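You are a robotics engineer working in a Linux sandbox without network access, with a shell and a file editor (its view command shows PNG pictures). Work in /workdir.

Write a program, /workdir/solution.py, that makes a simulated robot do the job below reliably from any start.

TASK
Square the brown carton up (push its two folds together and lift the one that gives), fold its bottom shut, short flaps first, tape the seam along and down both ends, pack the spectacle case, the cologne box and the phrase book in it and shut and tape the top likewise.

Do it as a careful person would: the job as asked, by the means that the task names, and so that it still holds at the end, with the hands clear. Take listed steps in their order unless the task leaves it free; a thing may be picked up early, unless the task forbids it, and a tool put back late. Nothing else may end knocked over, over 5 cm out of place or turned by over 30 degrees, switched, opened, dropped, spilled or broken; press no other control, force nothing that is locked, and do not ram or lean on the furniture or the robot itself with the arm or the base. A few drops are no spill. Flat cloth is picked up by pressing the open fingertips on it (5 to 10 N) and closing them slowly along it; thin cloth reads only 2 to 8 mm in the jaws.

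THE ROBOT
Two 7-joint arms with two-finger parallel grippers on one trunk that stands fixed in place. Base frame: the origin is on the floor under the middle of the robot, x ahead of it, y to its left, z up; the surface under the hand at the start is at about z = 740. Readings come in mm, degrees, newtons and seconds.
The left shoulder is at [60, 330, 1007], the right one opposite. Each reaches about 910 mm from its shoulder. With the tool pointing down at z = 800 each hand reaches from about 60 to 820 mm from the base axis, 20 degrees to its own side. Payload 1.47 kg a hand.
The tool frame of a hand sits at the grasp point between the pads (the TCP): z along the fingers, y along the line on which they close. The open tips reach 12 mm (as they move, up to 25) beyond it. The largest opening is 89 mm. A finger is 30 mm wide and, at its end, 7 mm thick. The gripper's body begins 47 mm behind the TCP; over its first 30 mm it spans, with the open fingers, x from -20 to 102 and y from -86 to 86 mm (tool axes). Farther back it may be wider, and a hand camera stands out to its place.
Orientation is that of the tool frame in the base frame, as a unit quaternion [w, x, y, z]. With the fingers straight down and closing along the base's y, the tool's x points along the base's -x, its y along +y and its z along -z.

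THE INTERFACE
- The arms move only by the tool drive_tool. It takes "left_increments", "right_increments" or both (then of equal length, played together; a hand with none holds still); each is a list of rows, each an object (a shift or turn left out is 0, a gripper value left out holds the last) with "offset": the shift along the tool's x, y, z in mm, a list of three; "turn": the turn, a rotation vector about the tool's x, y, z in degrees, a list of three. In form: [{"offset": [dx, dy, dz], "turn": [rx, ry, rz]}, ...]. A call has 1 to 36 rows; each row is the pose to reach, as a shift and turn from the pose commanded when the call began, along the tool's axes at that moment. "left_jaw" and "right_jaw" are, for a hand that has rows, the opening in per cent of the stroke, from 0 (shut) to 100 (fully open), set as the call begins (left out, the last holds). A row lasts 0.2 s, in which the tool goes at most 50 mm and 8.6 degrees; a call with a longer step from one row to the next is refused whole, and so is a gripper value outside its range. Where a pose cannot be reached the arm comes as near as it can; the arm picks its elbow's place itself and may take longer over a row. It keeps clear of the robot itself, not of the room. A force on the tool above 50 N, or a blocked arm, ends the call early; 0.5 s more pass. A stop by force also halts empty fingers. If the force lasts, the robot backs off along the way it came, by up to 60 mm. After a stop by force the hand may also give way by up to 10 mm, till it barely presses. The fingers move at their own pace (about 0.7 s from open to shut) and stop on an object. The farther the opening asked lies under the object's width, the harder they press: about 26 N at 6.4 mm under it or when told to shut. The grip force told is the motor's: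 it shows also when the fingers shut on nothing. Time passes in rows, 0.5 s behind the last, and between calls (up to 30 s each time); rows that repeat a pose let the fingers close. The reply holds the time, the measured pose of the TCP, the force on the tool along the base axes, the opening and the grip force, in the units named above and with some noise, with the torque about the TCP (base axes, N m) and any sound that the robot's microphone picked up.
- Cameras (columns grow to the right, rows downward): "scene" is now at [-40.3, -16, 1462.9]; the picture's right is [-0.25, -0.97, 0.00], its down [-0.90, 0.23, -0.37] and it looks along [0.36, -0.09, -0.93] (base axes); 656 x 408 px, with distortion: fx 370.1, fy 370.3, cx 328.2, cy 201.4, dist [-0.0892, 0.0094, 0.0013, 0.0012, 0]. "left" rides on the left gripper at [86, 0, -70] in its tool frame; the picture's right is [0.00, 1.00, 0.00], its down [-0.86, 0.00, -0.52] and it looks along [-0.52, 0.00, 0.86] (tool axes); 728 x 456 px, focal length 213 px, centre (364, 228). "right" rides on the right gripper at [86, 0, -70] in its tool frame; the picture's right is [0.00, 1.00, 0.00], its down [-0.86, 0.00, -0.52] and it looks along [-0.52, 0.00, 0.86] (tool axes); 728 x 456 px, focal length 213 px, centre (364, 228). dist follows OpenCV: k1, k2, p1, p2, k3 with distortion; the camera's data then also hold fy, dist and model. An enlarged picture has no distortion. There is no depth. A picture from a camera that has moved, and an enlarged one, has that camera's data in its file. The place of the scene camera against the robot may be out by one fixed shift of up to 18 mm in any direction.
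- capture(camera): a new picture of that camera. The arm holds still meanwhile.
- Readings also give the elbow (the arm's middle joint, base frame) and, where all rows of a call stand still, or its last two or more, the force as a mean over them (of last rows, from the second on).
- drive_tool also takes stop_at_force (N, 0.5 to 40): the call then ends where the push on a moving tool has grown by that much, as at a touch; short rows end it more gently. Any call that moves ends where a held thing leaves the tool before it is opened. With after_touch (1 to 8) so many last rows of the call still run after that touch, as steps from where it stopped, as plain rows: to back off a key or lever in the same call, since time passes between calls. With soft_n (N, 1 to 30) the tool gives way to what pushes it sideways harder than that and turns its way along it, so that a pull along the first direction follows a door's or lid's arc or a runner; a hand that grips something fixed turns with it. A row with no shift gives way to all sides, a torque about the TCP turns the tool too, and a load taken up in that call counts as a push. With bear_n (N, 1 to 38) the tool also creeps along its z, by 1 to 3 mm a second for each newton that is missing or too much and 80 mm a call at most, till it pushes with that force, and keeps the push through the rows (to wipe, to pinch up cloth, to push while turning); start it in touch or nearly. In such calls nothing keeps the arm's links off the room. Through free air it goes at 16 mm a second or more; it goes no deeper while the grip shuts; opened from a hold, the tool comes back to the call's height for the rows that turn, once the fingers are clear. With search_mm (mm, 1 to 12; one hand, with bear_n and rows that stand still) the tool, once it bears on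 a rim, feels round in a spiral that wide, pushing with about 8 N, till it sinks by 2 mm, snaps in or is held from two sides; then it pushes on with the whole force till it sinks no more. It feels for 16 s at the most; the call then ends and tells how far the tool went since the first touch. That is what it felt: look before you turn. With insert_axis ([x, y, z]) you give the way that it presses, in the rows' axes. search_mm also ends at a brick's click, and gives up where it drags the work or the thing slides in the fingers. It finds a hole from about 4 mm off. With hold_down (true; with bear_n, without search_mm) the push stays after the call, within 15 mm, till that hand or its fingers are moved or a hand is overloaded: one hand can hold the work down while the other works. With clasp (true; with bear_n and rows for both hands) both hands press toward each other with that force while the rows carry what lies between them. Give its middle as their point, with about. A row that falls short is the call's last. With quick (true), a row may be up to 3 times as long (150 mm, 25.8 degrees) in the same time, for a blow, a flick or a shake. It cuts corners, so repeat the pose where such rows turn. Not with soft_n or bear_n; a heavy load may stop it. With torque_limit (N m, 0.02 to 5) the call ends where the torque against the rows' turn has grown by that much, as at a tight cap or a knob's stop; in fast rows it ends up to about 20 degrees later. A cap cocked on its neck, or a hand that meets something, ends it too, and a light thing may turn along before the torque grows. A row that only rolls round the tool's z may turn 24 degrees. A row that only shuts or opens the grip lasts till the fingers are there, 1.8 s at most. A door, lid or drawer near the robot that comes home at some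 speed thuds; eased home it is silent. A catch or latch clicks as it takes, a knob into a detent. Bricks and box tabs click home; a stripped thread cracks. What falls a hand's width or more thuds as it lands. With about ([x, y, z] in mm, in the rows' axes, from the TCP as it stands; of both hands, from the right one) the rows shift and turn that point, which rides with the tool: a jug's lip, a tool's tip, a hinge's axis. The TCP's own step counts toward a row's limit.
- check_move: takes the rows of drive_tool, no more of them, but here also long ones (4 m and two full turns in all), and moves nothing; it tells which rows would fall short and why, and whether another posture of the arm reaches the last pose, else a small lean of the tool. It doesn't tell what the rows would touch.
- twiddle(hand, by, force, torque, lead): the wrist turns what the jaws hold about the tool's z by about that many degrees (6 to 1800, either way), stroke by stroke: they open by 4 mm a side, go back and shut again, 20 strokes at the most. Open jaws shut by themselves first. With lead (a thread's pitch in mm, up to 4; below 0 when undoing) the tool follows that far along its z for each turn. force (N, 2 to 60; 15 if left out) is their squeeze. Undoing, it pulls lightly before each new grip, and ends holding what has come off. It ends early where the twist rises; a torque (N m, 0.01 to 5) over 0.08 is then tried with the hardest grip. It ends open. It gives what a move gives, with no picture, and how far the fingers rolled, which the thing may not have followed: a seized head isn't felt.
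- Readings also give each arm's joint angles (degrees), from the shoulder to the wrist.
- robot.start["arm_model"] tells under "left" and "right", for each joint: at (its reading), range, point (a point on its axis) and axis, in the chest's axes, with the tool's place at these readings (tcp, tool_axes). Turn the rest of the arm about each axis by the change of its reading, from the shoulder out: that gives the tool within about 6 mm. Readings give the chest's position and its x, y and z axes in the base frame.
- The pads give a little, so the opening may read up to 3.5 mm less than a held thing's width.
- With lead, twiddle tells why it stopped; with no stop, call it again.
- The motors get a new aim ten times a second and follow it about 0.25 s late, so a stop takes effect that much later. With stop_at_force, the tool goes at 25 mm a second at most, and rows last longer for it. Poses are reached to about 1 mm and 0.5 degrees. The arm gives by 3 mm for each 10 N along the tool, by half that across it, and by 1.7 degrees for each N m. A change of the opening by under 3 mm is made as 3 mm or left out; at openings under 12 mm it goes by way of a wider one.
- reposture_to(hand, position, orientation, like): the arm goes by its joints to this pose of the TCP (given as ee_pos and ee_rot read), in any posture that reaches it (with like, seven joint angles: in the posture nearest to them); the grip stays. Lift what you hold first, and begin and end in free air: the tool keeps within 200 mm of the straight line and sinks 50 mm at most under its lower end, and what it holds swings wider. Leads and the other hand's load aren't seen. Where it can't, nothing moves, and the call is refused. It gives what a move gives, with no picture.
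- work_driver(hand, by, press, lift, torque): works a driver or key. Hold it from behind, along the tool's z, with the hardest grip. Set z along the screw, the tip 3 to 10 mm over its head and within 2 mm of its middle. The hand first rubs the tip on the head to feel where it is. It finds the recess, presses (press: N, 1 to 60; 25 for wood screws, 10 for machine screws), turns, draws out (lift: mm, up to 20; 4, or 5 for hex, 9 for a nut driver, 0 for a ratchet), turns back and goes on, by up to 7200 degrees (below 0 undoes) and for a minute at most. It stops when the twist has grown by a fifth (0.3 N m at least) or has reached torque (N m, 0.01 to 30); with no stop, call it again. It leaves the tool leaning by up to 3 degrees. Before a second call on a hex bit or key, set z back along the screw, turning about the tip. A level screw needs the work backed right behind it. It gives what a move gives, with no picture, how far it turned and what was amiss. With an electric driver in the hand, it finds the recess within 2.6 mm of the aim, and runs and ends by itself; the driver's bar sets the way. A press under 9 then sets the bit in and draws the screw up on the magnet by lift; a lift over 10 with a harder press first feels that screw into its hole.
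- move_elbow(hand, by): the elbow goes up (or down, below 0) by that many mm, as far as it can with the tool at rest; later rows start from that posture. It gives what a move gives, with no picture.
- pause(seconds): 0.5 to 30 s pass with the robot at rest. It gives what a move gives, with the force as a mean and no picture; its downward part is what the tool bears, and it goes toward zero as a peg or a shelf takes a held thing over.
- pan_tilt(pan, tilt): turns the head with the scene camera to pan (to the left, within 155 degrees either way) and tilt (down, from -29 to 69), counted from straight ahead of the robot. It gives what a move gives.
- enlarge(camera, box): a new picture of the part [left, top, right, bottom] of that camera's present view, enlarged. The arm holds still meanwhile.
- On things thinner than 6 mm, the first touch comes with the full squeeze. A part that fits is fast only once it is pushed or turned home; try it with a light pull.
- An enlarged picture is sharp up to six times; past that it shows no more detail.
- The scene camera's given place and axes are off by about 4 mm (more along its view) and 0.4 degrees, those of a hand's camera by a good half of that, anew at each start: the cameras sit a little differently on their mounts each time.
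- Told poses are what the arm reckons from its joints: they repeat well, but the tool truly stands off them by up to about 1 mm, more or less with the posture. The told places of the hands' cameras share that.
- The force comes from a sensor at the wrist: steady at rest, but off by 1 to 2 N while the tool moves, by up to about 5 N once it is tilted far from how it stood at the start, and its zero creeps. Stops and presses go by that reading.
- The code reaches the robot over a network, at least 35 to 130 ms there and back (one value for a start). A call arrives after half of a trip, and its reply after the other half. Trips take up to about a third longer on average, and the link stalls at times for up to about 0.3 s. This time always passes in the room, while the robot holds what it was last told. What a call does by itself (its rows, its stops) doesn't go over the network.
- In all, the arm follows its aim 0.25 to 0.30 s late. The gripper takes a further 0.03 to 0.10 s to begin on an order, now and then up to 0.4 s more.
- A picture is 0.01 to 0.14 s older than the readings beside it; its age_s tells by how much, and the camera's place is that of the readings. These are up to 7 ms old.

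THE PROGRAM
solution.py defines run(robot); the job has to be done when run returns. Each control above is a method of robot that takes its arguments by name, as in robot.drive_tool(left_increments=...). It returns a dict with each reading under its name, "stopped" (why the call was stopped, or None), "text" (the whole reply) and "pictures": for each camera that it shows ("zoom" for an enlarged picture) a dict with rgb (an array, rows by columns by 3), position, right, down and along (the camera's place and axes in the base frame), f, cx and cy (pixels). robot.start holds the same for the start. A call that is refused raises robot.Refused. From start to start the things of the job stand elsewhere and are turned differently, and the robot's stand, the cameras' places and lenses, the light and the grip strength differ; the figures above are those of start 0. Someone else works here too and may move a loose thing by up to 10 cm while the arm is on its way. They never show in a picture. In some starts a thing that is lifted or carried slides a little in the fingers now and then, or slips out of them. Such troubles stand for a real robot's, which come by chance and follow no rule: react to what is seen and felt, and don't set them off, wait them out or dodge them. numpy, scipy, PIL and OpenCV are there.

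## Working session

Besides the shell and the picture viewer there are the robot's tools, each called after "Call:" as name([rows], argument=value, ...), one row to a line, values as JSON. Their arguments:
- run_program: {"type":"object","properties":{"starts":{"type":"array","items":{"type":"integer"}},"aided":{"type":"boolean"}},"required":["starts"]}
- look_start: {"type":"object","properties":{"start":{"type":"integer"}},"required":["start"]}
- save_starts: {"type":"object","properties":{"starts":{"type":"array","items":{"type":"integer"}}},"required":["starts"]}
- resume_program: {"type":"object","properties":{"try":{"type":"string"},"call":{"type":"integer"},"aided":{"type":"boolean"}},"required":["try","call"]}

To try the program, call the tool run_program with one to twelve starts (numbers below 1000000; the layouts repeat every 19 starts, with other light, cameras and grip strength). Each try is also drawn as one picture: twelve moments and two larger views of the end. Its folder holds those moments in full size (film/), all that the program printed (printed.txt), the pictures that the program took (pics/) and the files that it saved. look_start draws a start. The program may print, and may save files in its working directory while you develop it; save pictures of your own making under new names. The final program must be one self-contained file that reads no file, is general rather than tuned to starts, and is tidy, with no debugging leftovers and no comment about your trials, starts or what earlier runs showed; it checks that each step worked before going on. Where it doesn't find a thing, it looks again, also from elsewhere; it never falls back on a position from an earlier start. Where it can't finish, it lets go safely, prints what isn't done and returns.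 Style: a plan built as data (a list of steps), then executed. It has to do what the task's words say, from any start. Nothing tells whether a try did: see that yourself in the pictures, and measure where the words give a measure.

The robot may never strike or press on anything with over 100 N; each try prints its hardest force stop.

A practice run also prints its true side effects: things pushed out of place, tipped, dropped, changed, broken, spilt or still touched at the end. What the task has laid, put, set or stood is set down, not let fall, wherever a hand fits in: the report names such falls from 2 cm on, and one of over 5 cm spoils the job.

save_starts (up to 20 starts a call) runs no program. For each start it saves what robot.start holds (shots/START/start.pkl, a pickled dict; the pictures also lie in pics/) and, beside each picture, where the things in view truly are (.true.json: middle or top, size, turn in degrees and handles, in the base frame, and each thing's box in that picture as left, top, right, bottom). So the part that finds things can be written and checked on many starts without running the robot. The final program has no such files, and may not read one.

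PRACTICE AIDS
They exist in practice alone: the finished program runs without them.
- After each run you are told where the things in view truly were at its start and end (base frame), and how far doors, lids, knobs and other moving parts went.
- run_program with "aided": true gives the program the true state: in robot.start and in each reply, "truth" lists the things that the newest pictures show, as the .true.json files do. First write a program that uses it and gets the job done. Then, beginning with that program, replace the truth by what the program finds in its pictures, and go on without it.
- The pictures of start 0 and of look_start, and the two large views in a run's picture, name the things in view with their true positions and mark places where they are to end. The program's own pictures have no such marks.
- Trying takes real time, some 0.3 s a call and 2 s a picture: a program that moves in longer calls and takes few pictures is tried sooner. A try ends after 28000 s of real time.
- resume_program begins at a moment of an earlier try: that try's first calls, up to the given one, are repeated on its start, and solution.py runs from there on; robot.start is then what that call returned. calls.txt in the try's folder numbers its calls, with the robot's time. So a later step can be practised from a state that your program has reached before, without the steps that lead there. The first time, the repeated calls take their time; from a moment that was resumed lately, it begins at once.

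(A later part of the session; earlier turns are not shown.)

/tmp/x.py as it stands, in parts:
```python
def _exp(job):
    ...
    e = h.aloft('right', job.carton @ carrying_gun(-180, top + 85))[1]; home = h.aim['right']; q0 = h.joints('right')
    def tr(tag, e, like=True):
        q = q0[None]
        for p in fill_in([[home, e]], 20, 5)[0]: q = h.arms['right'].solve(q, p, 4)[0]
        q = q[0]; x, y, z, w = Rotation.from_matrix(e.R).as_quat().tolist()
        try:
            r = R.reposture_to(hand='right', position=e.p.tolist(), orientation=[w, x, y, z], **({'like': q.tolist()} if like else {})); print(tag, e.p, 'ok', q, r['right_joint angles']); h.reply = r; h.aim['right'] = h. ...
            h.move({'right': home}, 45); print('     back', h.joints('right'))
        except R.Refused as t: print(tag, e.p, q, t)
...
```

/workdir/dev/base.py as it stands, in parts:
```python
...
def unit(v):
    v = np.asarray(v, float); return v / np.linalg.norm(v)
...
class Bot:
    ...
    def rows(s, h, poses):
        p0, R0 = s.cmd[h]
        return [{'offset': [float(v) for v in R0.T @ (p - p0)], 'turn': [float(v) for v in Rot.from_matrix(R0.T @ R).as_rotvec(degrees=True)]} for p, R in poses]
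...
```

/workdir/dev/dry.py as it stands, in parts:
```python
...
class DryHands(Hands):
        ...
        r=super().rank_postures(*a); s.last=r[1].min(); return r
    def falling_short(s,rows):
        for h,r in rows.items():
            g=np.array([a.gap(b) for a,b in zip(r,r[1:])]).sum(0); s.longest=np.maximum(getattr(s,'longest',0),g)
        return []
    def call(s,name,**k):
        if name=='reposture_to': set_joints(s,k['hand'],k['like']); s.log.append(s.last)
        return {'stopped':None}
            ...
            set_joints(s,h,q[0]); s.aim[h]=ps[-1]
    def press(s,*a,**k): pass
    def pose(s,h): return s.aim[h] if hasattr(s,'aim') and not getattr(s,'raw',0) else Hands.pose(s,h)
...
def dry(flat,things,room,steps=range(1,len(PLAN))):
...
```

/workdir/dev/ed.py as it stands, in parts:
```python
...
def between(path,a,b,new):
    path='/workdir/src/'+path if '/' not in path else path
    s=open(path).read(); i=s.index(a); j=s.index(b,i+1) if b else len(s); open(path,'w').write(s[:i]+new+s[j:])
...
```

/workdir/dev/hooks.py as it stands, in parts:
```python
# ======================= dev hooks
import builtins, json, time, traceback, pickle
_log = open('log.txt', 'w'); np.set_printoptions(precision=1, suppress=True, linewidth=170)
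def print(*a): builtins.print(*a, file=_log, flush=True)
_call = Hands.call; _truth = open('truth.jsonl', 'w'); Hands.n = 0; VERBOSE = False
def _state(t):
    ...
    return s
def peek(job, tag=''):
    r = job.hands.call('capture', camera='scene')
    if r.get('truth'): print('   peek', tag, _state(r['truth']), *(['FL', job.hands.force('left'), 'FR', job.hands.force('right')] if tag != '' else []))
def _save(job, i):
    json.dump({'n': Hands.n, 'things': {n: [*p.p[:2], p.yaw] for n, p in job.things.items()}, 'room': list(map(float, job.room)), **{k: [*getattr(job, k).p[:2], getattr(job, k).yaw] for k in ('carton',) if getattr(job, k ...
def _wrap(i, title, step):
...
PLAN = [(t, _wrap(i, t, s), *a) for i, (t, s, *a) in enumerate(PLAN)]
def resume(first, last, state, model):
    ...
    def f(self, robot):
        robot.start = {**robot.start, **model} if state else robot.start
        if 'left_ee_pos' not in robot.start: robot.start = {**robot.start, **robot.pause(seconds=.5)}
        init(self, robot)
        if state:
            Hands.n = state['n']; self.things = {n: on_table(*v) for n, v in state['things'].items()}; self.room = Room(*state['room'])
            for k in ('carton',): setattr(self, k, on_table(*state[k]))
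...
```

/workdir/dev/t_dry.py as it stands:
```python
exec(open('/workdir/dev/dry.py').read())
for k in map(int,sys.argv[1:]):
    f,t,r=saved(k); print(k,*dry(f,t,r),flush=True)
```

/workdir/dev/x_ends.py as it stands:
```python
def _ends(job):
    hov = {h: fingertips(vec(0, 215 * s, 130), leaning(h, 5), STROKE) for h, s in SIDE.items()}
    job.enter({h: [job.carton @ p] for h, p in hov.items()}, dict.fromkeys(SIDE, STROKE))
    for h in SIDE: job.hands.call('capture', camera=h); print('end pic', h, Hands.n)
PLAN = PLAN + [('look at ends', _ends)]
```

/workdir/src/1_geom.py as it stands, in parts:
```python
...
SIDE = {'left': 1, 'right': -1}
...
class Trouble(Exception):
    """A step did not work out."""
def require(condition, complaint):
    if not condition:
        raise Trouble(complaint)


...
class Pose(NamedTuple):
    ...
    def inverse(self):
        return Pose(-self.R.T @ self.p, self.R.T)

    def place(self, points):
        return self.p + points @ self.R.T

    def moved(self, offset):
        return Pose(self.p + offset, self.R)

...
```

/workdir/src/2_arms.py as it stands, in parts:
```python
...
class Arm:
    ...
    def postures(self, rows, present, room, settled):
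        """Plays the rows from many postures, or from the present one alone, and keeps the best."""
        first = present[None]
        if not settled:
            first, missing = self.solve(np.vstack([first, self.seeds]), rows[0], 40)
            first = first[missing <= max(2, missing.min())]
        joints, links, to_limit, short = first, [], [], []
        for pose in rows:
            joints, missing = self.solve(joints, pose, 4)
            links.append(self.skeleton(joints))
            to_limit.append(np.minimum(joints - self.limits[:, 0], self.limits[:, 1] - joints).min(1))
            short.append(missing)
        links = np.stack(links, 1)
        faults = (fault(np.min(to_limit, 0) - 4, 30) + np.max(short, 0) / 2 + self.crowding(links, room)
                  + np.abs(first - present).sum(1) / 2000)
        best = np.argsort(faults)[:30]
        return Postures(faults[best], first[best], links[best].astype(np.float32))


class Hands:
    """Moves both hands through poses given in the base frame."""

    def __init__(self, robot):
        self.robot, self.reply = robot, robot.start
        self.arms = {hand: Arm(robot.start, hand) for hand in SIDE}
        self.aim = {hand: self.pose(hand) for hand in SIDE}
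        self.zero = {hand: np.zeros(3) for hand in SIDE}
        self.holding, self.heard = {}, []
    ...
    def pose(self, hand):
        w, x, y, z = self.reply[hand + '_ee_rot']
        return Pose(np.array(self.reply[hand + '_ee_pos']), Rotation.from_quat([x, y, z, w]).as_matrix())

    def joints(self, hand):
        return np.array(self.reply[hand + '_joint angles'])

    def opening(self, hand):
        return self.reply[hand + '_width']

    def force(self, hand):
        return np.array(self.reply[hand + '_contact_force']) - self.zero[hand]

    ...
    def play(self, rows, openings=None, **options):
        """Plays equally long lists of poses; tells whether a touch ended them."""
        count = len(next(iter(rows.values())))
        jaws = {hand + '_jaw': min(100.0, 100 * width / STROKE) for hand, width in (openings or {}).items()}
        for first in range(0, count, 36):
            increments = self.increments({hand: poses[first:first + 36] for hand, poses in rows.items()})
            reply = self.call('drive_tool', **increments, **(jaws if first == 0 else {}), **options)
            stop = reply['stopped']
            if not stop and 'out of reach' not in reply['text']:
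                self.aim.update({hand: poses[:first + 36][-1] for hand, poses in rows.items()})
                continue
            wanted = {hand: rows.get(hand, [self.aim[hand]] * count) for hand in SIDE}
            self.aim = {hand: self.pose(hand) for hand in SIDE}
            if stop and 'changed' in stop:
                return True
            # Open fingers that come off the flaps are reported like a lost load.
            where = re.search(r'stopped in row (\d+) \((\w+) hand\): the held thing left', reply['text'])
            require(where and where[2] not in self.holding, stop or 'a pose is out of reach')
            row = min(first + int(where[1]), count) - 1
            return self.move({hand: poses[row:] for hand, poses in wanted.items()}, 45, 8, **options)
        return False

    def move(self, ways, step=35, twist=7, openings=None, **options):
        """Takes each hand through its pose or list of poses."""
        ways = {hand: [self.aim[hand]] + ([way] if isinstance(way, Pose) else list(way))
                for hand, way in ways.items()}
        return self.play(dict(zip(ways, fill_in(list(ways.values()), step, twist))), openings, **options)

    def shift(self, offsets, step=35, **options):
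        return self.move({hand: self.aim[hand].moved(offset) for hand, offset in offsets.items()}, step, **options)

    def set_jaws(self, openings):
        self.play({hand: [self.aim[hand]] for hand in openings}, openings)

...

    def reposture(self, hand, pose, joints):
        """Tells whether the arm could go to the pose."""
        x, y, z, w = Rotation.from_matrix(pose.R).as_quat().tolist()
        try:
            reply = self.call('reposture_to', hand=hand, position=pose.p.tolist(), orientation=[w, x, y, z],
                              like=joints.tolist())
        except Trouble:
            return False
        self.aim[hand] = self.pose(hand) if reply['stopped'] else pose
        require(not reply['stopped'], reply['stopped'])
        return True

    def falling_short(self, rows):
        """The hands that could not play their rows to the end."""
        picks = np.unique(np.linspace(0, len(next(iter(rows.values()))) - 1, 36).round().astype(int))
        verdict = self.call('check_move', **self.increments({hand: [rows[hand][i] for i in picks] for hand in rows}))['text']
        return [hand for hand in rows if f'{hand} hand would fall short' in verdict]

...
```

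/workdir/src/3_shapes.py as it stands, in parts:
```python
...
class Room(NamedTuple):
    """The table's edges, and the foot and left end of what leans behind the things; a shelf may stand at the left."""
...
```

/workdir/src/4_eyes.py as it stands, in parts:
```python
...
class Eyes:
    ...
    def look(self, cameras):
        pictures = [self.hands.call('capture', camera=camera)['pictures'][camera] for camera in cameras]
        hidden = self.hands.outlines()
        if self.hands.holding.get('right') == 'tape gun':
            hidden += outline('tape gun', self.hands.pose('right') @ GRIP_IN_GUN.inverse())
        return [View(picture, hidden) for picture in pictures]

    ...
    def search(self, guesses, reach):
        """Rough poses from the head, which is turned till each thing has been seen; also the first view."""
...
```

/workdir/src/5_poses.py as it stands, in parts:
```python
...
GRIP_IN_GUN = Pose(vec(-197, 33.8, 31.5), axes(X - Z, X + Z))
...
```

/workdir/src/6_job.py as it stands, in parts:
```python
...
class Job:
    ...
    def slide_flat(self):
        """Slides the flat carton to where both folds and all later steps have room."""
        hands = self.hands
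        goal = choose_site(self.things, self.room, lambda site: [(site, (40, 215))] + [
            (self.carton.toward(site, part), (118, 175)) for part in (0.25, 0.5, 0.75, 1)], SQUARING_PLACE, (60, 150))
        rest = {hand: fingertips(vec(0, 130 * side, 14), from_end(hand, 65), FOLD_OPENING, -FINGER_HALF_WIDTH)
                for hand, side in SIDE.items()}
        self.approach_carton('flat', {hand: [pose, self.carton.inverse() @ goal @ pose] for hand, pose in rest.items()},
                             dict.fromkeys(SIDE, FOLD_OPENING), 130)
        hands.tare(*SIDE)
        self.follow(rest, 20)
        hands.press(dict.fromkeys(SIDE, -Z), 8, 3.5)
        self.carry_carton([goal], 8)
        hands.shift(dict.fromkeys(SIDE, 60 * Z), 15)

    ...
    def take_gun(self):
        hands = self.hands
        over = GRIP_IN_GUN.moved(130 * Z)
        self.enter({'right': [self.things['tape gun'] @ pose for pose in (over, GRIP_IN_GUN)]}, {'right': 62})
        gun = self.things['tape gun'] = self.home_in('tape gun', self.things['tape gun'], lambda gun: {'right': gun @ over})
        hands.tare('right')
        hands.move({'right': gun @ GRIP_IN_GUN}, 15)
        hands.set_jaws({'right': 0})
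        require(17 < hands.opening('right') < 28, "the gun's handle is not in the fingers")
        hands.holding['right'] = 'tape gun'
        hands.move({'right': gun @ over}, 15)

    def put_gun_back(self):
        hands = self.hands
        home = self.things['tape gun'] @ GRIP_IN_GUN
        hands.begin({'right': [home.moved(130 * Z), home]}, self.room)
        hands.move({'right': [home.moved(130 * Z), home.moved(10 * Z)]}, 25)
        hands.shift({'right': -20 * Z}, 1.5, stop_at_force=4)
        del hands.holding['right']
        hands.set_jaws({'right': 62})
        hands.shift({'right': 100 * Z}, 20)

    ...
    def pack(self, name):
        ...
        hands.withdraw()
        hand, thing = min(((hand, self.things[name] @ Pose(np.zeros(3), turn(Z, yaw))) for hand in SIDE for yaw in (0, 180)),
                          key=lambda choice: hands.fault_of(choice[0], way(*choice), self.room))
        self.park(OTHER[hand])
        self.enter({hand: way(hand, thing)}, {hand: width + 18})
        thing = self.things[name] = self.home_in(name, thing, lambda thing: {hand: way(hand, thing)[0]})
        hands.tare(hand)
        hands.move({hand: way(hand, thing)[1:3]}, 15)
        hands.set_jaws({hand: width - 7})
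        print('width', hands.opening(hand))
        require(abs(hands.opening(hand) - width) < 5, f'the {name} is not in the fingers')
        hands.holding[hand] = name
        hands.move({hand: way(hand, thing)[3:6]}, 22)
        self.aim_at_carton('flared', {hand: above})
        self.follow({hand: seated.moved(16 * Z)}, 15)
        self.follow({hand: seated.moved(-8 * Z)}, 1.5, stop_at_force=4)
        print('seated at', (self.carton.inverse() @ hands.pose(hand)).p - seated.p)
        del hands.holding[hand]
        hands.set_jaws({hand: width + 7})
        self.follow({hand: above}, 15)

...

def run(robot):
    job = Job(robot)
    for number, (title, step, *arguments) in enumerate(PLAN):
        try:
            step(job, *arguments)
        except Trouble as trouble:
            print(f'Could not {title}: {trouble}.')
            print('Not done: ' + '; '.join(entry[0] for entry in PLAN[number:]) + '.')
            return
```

```bash
cd /workdir && d=$(ls -d runs/* | tail -1); echo $d; cat $d/log.txt | cut -c1-200
```

```text
runs/047_start22
L [ 324.1  -10.2 1130.2] [ 91.3 -38.7 -37.4 129.3  -4.   53.  147.1] R [ 391.7 -574.2 1210.2] [  69.1   33.4 -147.7  112.8   62.4   99.4  -90.9]
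entry [ 372.5 -450.  1210. ] ok [  65.8   47.9 -136.6   93.4   36.   119.9  -63. ] [67.1, 47.2, -136.8, 93.9, 35.5, 119.1, -62.2]
     back [  71.3   33.  -147.9  112.4   61.    97.8  -89.8]
same [ 395.6 -572.4 1210. ] ok [  69.2   33.6 -147.1  112.5   62.3   99.1  -90.5] [69.3, 33.5, -147.1, 112.4, 62.2, 99.0, -90.1]
     back [  69.4   33.3 -147.2  112.4   62.1   99.2  -90.6]
half [ 384.1 -511.2 1210. ] ok [  68.2   43.4 -143.8  105.2   48.9  107.4  -75.2] [68.1, 43.6, -143.9, 105.3, 49.1, 107.5, -75.4]
     back [  68.9   33.8 -146.9  112.3   62.2   99.1  -90.3]
shift only [ 372.5 -450.  1210. ] ok [  77.8   55.8 -158.3  126.1   65.4  108.9  -85.1] [77.0, 56.0, -158.0, 126.0, 65.7, 109.5, -85.6]
     back [  67.3   34.2 -146.3  112.2   62.8  100.2  -90.7]
turn only [ 395.6 -572.4 1210. ] ok [  49.8   28.7 -116.    81.2   27.4  110.   -60.4] [50.5, 27.9, -116.0, 81.3, 26.9, 109.7, -59.7]
     back [  70.9   33.  -147.9  112.2   60.9   98.2  -90.2]
entry [ 372.5 -510.  1210. ] ok [  60.2   40.5 -131.2   90.2   32.7  115.1  -64.7] [61.3, 39.5, -131.1, 90.1, 32.0, 114.7, -64.1]
     back [  71.    33.4 -148.1  112.9   61.3   97.7  -90.2]
entry [ 372.5 -450.  1160. ] ok [  68.2   54.3 -136.3  105.    38.1  114.6  -65.7] [69.2, 53.5, -136.4, 105.4, 37.6, 113.9, -64.9]
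     back [  71.    32.8 -147.7  112.2   61.4   98.2  -90. ]
entry [ 372.5 -450.  1260. ] ok [  62.7   40.  -134.6   79.6   34.3  125.6  -58.9] [64.1, 39.2, -134.6, 79.9, 33.6, 124.9, -58.2]
     back [  71.5   33.2 -148.3  112.9   61.    97.6  -90. ]
entry [ 422.5 -450.  1210. ] ok [  61.6   43.5 -127.6   85.8   38.3  118.2  -55.7] [63.1, 42.2, -127.3, 86.2, 37.2, 117.2, -54.6]
     back [  72.3   32.6 -148.5  112.3   60.7   97.5  -89.5]
entry [ 322.5 -450.  1210. ] ok [  68.1   51.7 -144.    99.6   32.7  121.5  -70.2] [70.0, 50.6, -144.2, 100.0, 31.9, 120.6, -68.8]
     back [  71.7   32.7 -148.2  112.2   60.9   97.9  -89.9]
entry [ 372.5 -450.  1110. ] ok [  70.3   59.5 -134.4  115.    40.7  109.5  -67.4] [72.9, 50.1, -141.3, 115.3, 50.1, 101.8, -77.4]
     back [  70.7   32.6 -148.8  112.9   61.3   98.4  -90.4]
```

```bash
cd /workdir && cat runs/047_start22/printed.txt | head; tail -25 runs/047_start22/calls.txt
```

```text
119 235.1 s drive_tool
120 235.1 s capture
121 237.4 s drive_tool
122 238.8 s reposture_to
123 240.8 s drive_tool
124 241.7 s reposture_to
125 242.5 s drive_tool
126 243.7 s reposture_to
127 245.1 s drive_tool
128 246.3 s reposture_to
129 247.6 s drive_tool
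130 249.1 s reposture_to
131 251.2 s drive_tool
132 252.7 s reposture_to
133 254.7 s drive_tool
134 256.9 s reposture_to
135 259.7 s drive_tool
136 262.0 s reposture_to
137 264.0 s drive_tool
138 265.5 s reposture_to
139 268.3 s drive_tool
140 270.5 s reposture_to
141 273.3 s drive_tool
142 274.6 s reposture_to
143 276.2 s drive_tool
```

View /workdir/runs/047_start22/film.png

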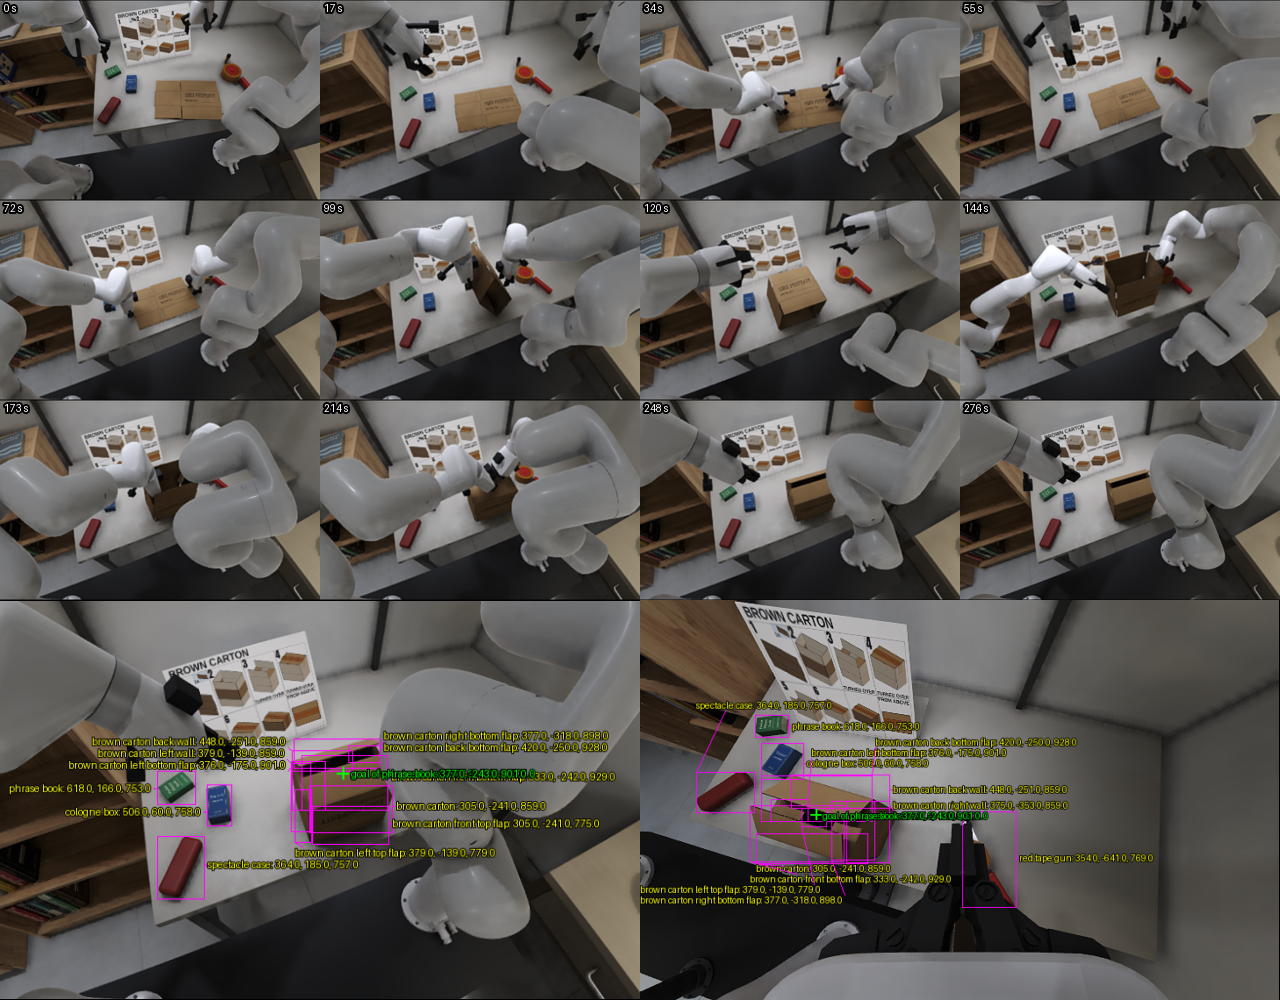

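```bash
cd /workdir && python3 - <<'E'
s=open('/tmp/x.py').read()
s=s.replace("print(tag, e.p, 'ok', q, r['right_joint angles']); h.reply = r; h.aim['right'] = h.pose('right')","h.reply = r; h.aim['right'] = h.pose('right'); st(tag, r)").replace("print('     back', h.joints('right'))","st('  back', h.reply)")
s=s.replace("    def tr(tag","""    def st(tag, r):
        t = [t for t in R.capture(camera='right')['truth'] if t['name'] == 'red tape gun']
        print(tag, r['time'], r['stopped'], 'w', r['right_width'], r['right_finger_force'], 'F', r['right_contact_force'], r['right_torque'], t and (h.pose('right').inverse().place(np.array(t[0]['centre'])), h.pose('right').inverse().place(np.array(t[0]['handles'][0]))), [l for l in r['text'].split('\\n') if 'heard' in l or 'stop' in l])
    st('start', h.reply)
    def tr(tag""")
open('/tmp/x.py','w').write(s)
E
dev/build from=46:6 s=22 extra=/tmp/x.py
```

```text
resume 046_start22 120
```

Call:
resume_program(try="046_start22", call=120, aided=true)

```text
start 22: the program ran to its end; ended at 281 s after 46 calls; force stops 0; side effects: lost gun is still touched; picture: runs/048_start22/film.png
truly, at the start (base frame, mm): brown carton middle [379.0, -158.0, 742.0], turned -102.0 degrees; spectacle case middle [364.0, 185.0, 757.0], turned -34.0 degrees; brown carton inside top [337.0, -150.0, 813.0], turned -102.0 degrees; cologne box middle [506.0, 60.0, 758.0], turned -98.0 degrees; phrase book middle [618.0, 166.0, 753.0], turned 23.0 degrees; brown carton back top flap middle [433.0, -312.0, 751.0], turned to 0.0 degrees (shut 90.0, open 0.0); carton leaflet middle [765.0, -123.0, 873.0], turned -85.0 degrees; brown carton front top flap middle [461.0, -175.0, 742.0], turned to 0.0 degrees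 (shut 90.0, open 0.0); brown carton left top flap middle [464.0, -140.0, 748.0], turned to 0.0 degrees (shut 90.0, open 0.0); brown carton back wall middle [351.0, -295.0, 751.0], turned to 178.0 degrees (shut 90.0, open 0.0); red tape gun middle [445.0, -539.0, 769.0], turned 15.0 degrees; brown carton left wall middle [386.0, -124.0, 748.0], turned to 2.0 degrees (shut 90.0, open 0.0); brown carton back bottom flap middle [269.0, -279.0, 751.0], turned to 0.0 degrees (shut 90.0, open 0.0); brown carton front bottom flap middle [296.0, -142.0, 742.0], turned to 0.0 degrees (shut 90.0, open 0.0); brown carton left bottom flap middle [307.0, -108.0, 748.0], turned to 0.0 degrees (shut 90.0, open 0.0); grey paperback book middle [780.0, 420.0, 1055.0], turned -84.0 degrees
truly, at the end (base frame, mm): brown carton middle [305.0, -241.0, 859.0], turned -91.0 degrees; spectacle case middle [364.0, 185.0, 757.0], turned -34.0 degrees; brown carton inside top [377.0, -243.0, 901.0], turned -91.0 degrees; cologne box middle [506.0, 60.0, 758.0], turned -98.0 degrees; phrase book middle [618.0, 166.0, 753.0], turned 23.0 degrees; red tape gun middle [447.0, -540.0, 1204.0], turned 16.0 degrees; brown carton left bottom flap middle [376.0, -175.0, 901.0], turned to 93.4 degrees (shut 90.0, open 0.0); brown carton left wall middle [379.0, -139.0, 859.0], turned to 87.2 degrees (shut 90.0, open 0.0); brown carton front bottom flap middle [333.0, -242.0, 929.0], turned to 53.0 degrees (shut 90.0, open 0.0); brown carton back bottom flap middle [420.0, -250.0, 928.0], turned to 53.3 degrees (shut 90.0, open 0.0); brown carton left top flap middle [379.0, -139.0, 779.0], turned to 0.0 degrees (shut 90.0, open 0.0); brown carton back wall middle [448.0, -251.0, 859.0], turned to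 92.8 degrees (shut 90.0, open 0.0); brown carton right bottom flap middle [377.0, -318.0, 898.0], turned to 98.9 degrees (shut 90.0, open 0.0); brown carton right wall middle [375.0, -353.0, 859.0], turned to 87.2 degrees (shut 90.0, open 0.0); brown carton front top flap middle [305.0, -241.0, 775.0], turned to 0.1 degrees (shut 90.0, open 0.0); brown carton back top flap middle [448.0, -251.0, 775.0], turned to 0.7 degrees (shut 90.0, open 0.0)
truly, parts that move: brown carton back top flap turns from 90 (shut) to 0 (open) degrees: 0 at the start, 0 to 0.7 on the way, 0.7 at the end; brown carton front top flap turns from 90 (shut) to 0 (open) degrees: 0 at the start, 0 to 0.1 on the way, 0.1 at the end; brown carton left top flap turns from 90 (shut) to 0 (open) degrees: 0 at the start, 0 to 0 on the way, 0 at the end; brown carton back wall turns from 90 (shut) to 0 (open) degrees: 178 at the start, 92.8 to 178 on the way, 92.8 at the end; brown carton left wall turns from 90 (shut) to 0 (open) degrees: 2 at the start, 2 to 87.2 on the way, 87.2 at the end; brown carton back bottom flap turns from 90 (shut) to 0 (open) degrees: 0 at the start, 0 to 53.3 on the way, 53.3 at the end; brown carton front bottom flap turns from 90 (shut) to 0 (open) degrees: 0 at the start, 0 to 53 on the way, 53 at the end; brown carton left bottom flap turns from 90 (shut) to 0 (open) degrees: 0 at the start, 0 to 93.4 on the way, 93.4 at the end
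```

```bash
cd /workdir && d=$(ls -d runs/* | tail -1); echo $d; cat $d/log.txt | cut -c1-260
```

```text
runs/048_start22
L [ 324.1  -10.2 1130.2] [ 91.3 -38.7 -37.4 129.3  -4.   53.  147.1] R [ 391.9 -574.  1210.1] [  69.    33.4 -147.6  112.7   62.4   99.5  -90.9]
start 237.4 None w 22.1 20.8 F [0.3, 0.1, -4.5] [-0.16, 0.28, -0.02] (array([ 37.6, -16.5,  44.5]), array([-24.4,   0.1, -25.5])) []
entry 238.9 None w 22.1 21.0 F [0.4, -0.3, -4.1] [-0.02, 0.24, 0.0] (array([ 37.9, -17.6,  45.2]), array([-24.1,  -0.1, -25.2])) []
  back 241.0 None w 22.1 21.1 F [0.6, -0.1, -4.4] [-0.13, 0.35, 0.02] (array([ 36.4, -17. ,  44.8]), array([-25. ,  -0.8, -25.4])) []
same 242.0 None w 22.1 20.4 F [-0.1, -0.2, -4.1] [-0.14, 0.29, 0.0] (array([ 37.3, -17.7,  44.6]), array([-24.6,  -1.2, -25.6])) []
  back 242.9 None w 22.1 20.9 F [0.2, -0.3, -4.1] [-0.12, 0.31, 0.02] (array([ 37.4, -17.5,  44.4]), array([-25.2,  -0.9, -25.2])) []
half 244.9 None w 22.1 20.9 F [0.3, 0.2, -4.3] [-0.14, 0.3, -0.02] (array([ 36.9, -17.3,  45. ]), array([-24.5,  -0.7, -25.3])) []
  back 247.2 None w 22.1 21.2 F [0.0, 0.1, -4.7] [-0.15, 0.25, -0.02] (array([ 37.5, -16.6,  44.9]), array([-24.1,  -0.6, -25.2])) []
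shift only 249.4 None w 22.1 20.7 F [0.3, 0.1, -4.3] [-0.16, 0.31, -0.01] (array([ 37.6, -16.7,  44.7]), array([-24.3,  -0.2, -25.6])) []
  back 251.5 None w 22.1 20.3 F [0.1, 0.3, -4.2] [-0.19, 0.29, -0.05] (array([ 37.1, -18.4,  45.2]), array([-24.5,  -1. , -25.8])) []
turn only 254.0 None w 22.1 21.0 F [0.3, 0.1, -4.3] [-0.09, 0.25, -0.03] (array([ 37. , -16.9,  44.8]), array([-24.3,  -0.1, -25.3])) []
  back 256.1 None w 22.1 20.6 F [0.7, -0.1, -4.6] [-0.11, 0.31, 0.02] (array([ 37. , -16.4,  44.4]), array([-24.7,  -0.6, -25.5])) []
entry 257.6 None w 22.1 20.5 F [0.2, -0.2, -4.8] [-0.05, 0.22, -0.02] (array([ 36.9, -17.3,  44.6]), array([-25.2,  -0.7, -25.7])) []
  back 259.8 None w 22.1 21.2 F [0.2, 0.1, -4.3] [-0.15, 0.29, -0.01] (array([ 36.4, -17.4,  44.9]), array([-24.6,  -0.3, -24.9])) []
entry 261.4 None w 22.1 21.2 F [-0.1, -0.2, -4.3] [-0.06, 0.2, -0.02] (array([ 37.6, -16.8,  44.5]), array([-24.4,   0.1, -25.8])) []
  back 263.5 None w 22.1 20.7 F [0.4, 0.5, -4.0] [-0.2, 0.33, -0.05] (array([ 36.3, -17.5,  44.9]), array([-25.6,   0. , -25.8])) []
entry 265.1 None w 22.1 20.9 F [0.2, 0.0, -4.4] [-0.08, 0.22, -0.02] (array([ 37.6, -17.1,  44.8]), array([-24.5,  -0.6, -25.5])) []
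  back 268.2 None w 22.1 20.9 F [0.1, -0.4, -4.5] [-0.1, 0.27, 0.03] (array([ 37.3, -16.8,  44.8]), array([-24.2,  -0.8, -25.4])) []
entry 270.6 None w 22.1 20.8 F [0.5, 0.1, -4.2] [-0.1, 0.28, -0.01] (array([ 37.3, -16.8,  45.2]), array([-24.3,  -0.1, -25.6])) []
  back 272.8 None w 22.1 20.9 F [0.3, 0.4, -4.3] [-0.17, 0.29, -0.02] (array([ 37.1, -16.8,  43.8]), array([-25. ,  -0.2, -26.2])) []
entry 274.3 None w 22.1 20.4 F [0.5, 0.0, -4.1] [-0.07, 0.27, -0.01] (array([ 37.3, -17.6,  45.2]), array([-24.7,   0.1, -25.2])) []
  back 276.4 None w 22.1 20.7 F [0.6, 0.1, -3.9] [-0.16, 0.37, 0.0] (array([ 37.1, -16.7,  44.8]), array([-25.4,   0.1, -26.1])) []
entry 277.9 None w 22.1 21.2 F [0.5, 0.2, -4.7] [-0.08, 0.26, -0.01] (array([ 36.8, -17. ,  44.7]), array([-24.5,  -0.2, -25.3])) []
  back 280.8 None w 22.1 21.1 F [0.2, -0.1, -3.9] [-0.15, 0.35, 0.0] (array([ 37.8, -16.7,  44.4]), array([-24.3,  -0.6, -25. ])) []
```

```bash
cd /workdir
dev/do <<'E'
sub(A,"+ np.abs(first - present).sum(1) / 2000)","+ (first[:, 2] / 200) ** 2 + np.abs(first - present).sum(1) / 2000)")
between(A,"    def reposture(self","    def falling_short",'''    def reposture(self, hand, pose, joints):
        """Tells whether the arm got to the pose, if not in that posture then in its present one."""
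        x, y, z, w = Rotation.from_matrix(pose.R).as_quat().tolist()
        try:
            reply = self.call('reposture_to', hand=hand, position=pose.p.tolist(), orientation=[w, x, y, z],
                              like=joints.tolist())
        except Trouble:
            if self.falling_short({hand: [pose]}):
                return False
            self.move({hand: pose}, 45)
            return True
        self.aim[hand] = self.pose(hand) if reply['stopped'] else pose
        self.check_loads()
        require(not reply['stopped'], reply['stopped'])
        return True

''')
between(A,"            stop = reply['stopped']\n","    def move(self",'''            stop = reply['stopped'] or ('a pose is out of reach' if 'out of reach' in reply['text'] else None)
            wanted = {hand: rows.get(hand, [self.aim[hand]] * count) for hand in SIDE}
            self.aim = {hand: self.pose(hand) if stop else wanted[hand][:first + 36][-1] for hand in SIDE}
            self.check_loads()
            if stop and 'changed' in stop:
                return True
            if stop:
                # Open fingers that come off the flaps are reported like a lost load.
                where = re.search(r'stopped in row (\\d+) .*the held thing left', reply['text'])
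                require(where, stop)
                row = min(first + int(where[1]), count) - 1
                return self.move({hand: poses[row:] for hand, poses in wanted.items()}, 45, 8, **options)
        return False

    def grip(self, hand, name, width, opening):
        self.set_jaws({hand: opening})
        require(abs(self.opening(hand) - width) < 4.5, f'the {name} is not in the fingers')
        self.holding[hand] = Load(name, self.opening(hand))

    def let_go(self, hand, opening):
        del self.holding[hand]
        self.set_jaws({hand: opening})

    def check_loads(self):
        for hand, load in self.holding.items():
            if self.opening(hand) < load.opening - 3.5:
                del self.holding[hand]
                raise Trouble(f'the {load.name} slipped out of the fingers')

    def ease_off(self):
        """Gives way to whatever the hands bear on."""
        for _ in range(4):
            pushes = {hand: self.force(hand) for hand in SIDE if np.linalg.norm(self.force(hand)) > 6}
            if pushes:
                self.shift({hand: 8 * unit(push) for hand, push in pushes.items()}, 4)

''')
sub(A,"class Hands:",'''class Load(NamedTuple):
    name: str
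    opening: float


class Hands:''')
sub(E,"if self.hands.holding.get('right') == 'tape gun':","if any(load.name == 'tape gun' for load in self.hands.holding.values()):")
sub(J,'''        hands.set_jaws({'right': 0})
        require(17 < hands.opening('right') < 28, "the gun's handle is not in the fingers")
        hands.holding['right'] = 'tape gun'
''','''        hands.grip('right', 'tape gun', 22, 0)
''')
sub(J,'''        hands = self.hands
        over = GRIP_IN_GUN.moved(130 * Z)
''','''        hands = self.hands
        if hands.holding:
            return
        over = GRIP_IN_GUN.moved(130 * Z)
''')
sub(J,'''        del hands.holding['right']
        hands.set_jaws({'right': 62})
''','''        hands.let_go('right', 62)
''')
sub(J,'''        hands = self.hands
        home = self.things''','''        hands = self.hands
        self.take_gun()
        home = self.things''')
sub(J,'''        hands = self.hands
        top = middle + LONG''','''        hands = self.hands
        self.take_gun()
        top = middle + LONG''')
sub(J,'''        hands.set_jaws({hand: width - 7})
        print('width', hands.opening(hand))
        require(abs(hands.opening(hand) - width) < 5, f'the {name} is not in the fingers')
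        hands.holding[hand] = name
''','''        hands.grip(hand, name, width, width - 7)
''')
sub(J,'''        del hands.holding[hand]
        hands.set_jaws({hand: width + 7})
''','''        hands.let_go(hand, width + 7)
''')
between(J,"def run(robot):",None,'''def run(robot):
    job = Job(robot)
    for number, (title, step, *arguments) in enumerate(PLAN):
        for attempt in range(3):
            try:
                if attempt:
                    job.hands.ease_off()
                step(job, *arguments)
                break
            except Trouble as trouble:
                print(f'Could not {title}: {trouble}.')
        else:
            print('Not done: ' + '; '.join(entry[0] for entry in PLAN[number:]) + '.')
            return
''')
H='/workdir/dev/hooks.py'
sub(H,"def peek(job, tag=''):\n","""def _inhand(job):
    for hand, load in job.hands.holding.items():
        t = [t for t in job.hands.call('capture', camera=hand).get('truth') or [] if t['name'].endswith(load.name)]
        if t:
            o = job.hands.pose(hand).inverse().place(np.array(t[0]['centre'])); first = _held.setdefault(load, o)
            if np.linalg.norm(o - first) > 4: print('   SLID', load.name, o - first); _held[load] = o
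_held = {}
def peek(job, tag=''):
    if PEEK == 0 and tag != '' and tag[0] != 'cut': return
    _inhand(job)
""")
sub(H,"VERBOSE = False","VERBOSE = False; PEEK = 1")
sub('/workdir/dev/build',"    first,state,model","    if 'quiet' in A: s+='PEEK = 0\\n'\n    first,state,model")
sub(H,"json.dump({'n': Hands.n, ","json.dump({'n': Hands.n, 'holding': job.hands.holding, ")
sub(H,"self.room = Room(*state['room'])","self.room = Room(*state['room']); self.hands.holding = {h: Load(*v) for h, v in state.get('holding', {}).items()}")
sub(H,"        _save(job, i)\n        try","        if not os.path.exists(f'state{i}.json'): _save(job, i)\n        try")
sub(H,"import builtins, json","import os, builtins, json")
D='/workdir/dev/dry.py'
sub(D,"    def press(s","    def check_loads(s): pass\n    def press(s")
E
python3 dev/t_dry.py 1 3 & python3 dev/t_dry.py 12 11; wait; dev/build extra=dev/x_ends.py
```

```text
1 [ 380. -200.] [1784.9  178.6] [0.13, 0.16, 0.96, 0.21, 0.79, 0.29, 0.7, 0.5, 0.75, 0.15, 0.13, 0.12, 0.06, 0.45, 0.8, 0.29, 0.7, 0.15]
12 [ 380. -210.] [1381.4  178.6] [0.13, 0.16, 0.54, 0.21, 0.67, 0.29, 0.6, 0.41, 0.63, 0.15, 0.12, 0.06, 0.08, 0.44, 0.66, 0.45, 0.6, 0.16]
11 [ 390. -210.] [1439.9  178.6] [0.14, 0.16, 0.38, 0.22, 0.68, 0.28, 0.6, 0.31, 0.59, 0.16, 0.12, 0.12, 0.15, 0.44, 0.69, 0.27, 0.6, 0.15]
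3 [ 380. -210.] [1381.4  178.6] [0.16, 0.19, 0.39, 0.21, 0.69, 0.29, 0.61, 0.33, 0.66, 0.15, 0.13, 0.09, 0.06, 0.44, 0.69, 0.45, 0.61, 0.16]
```

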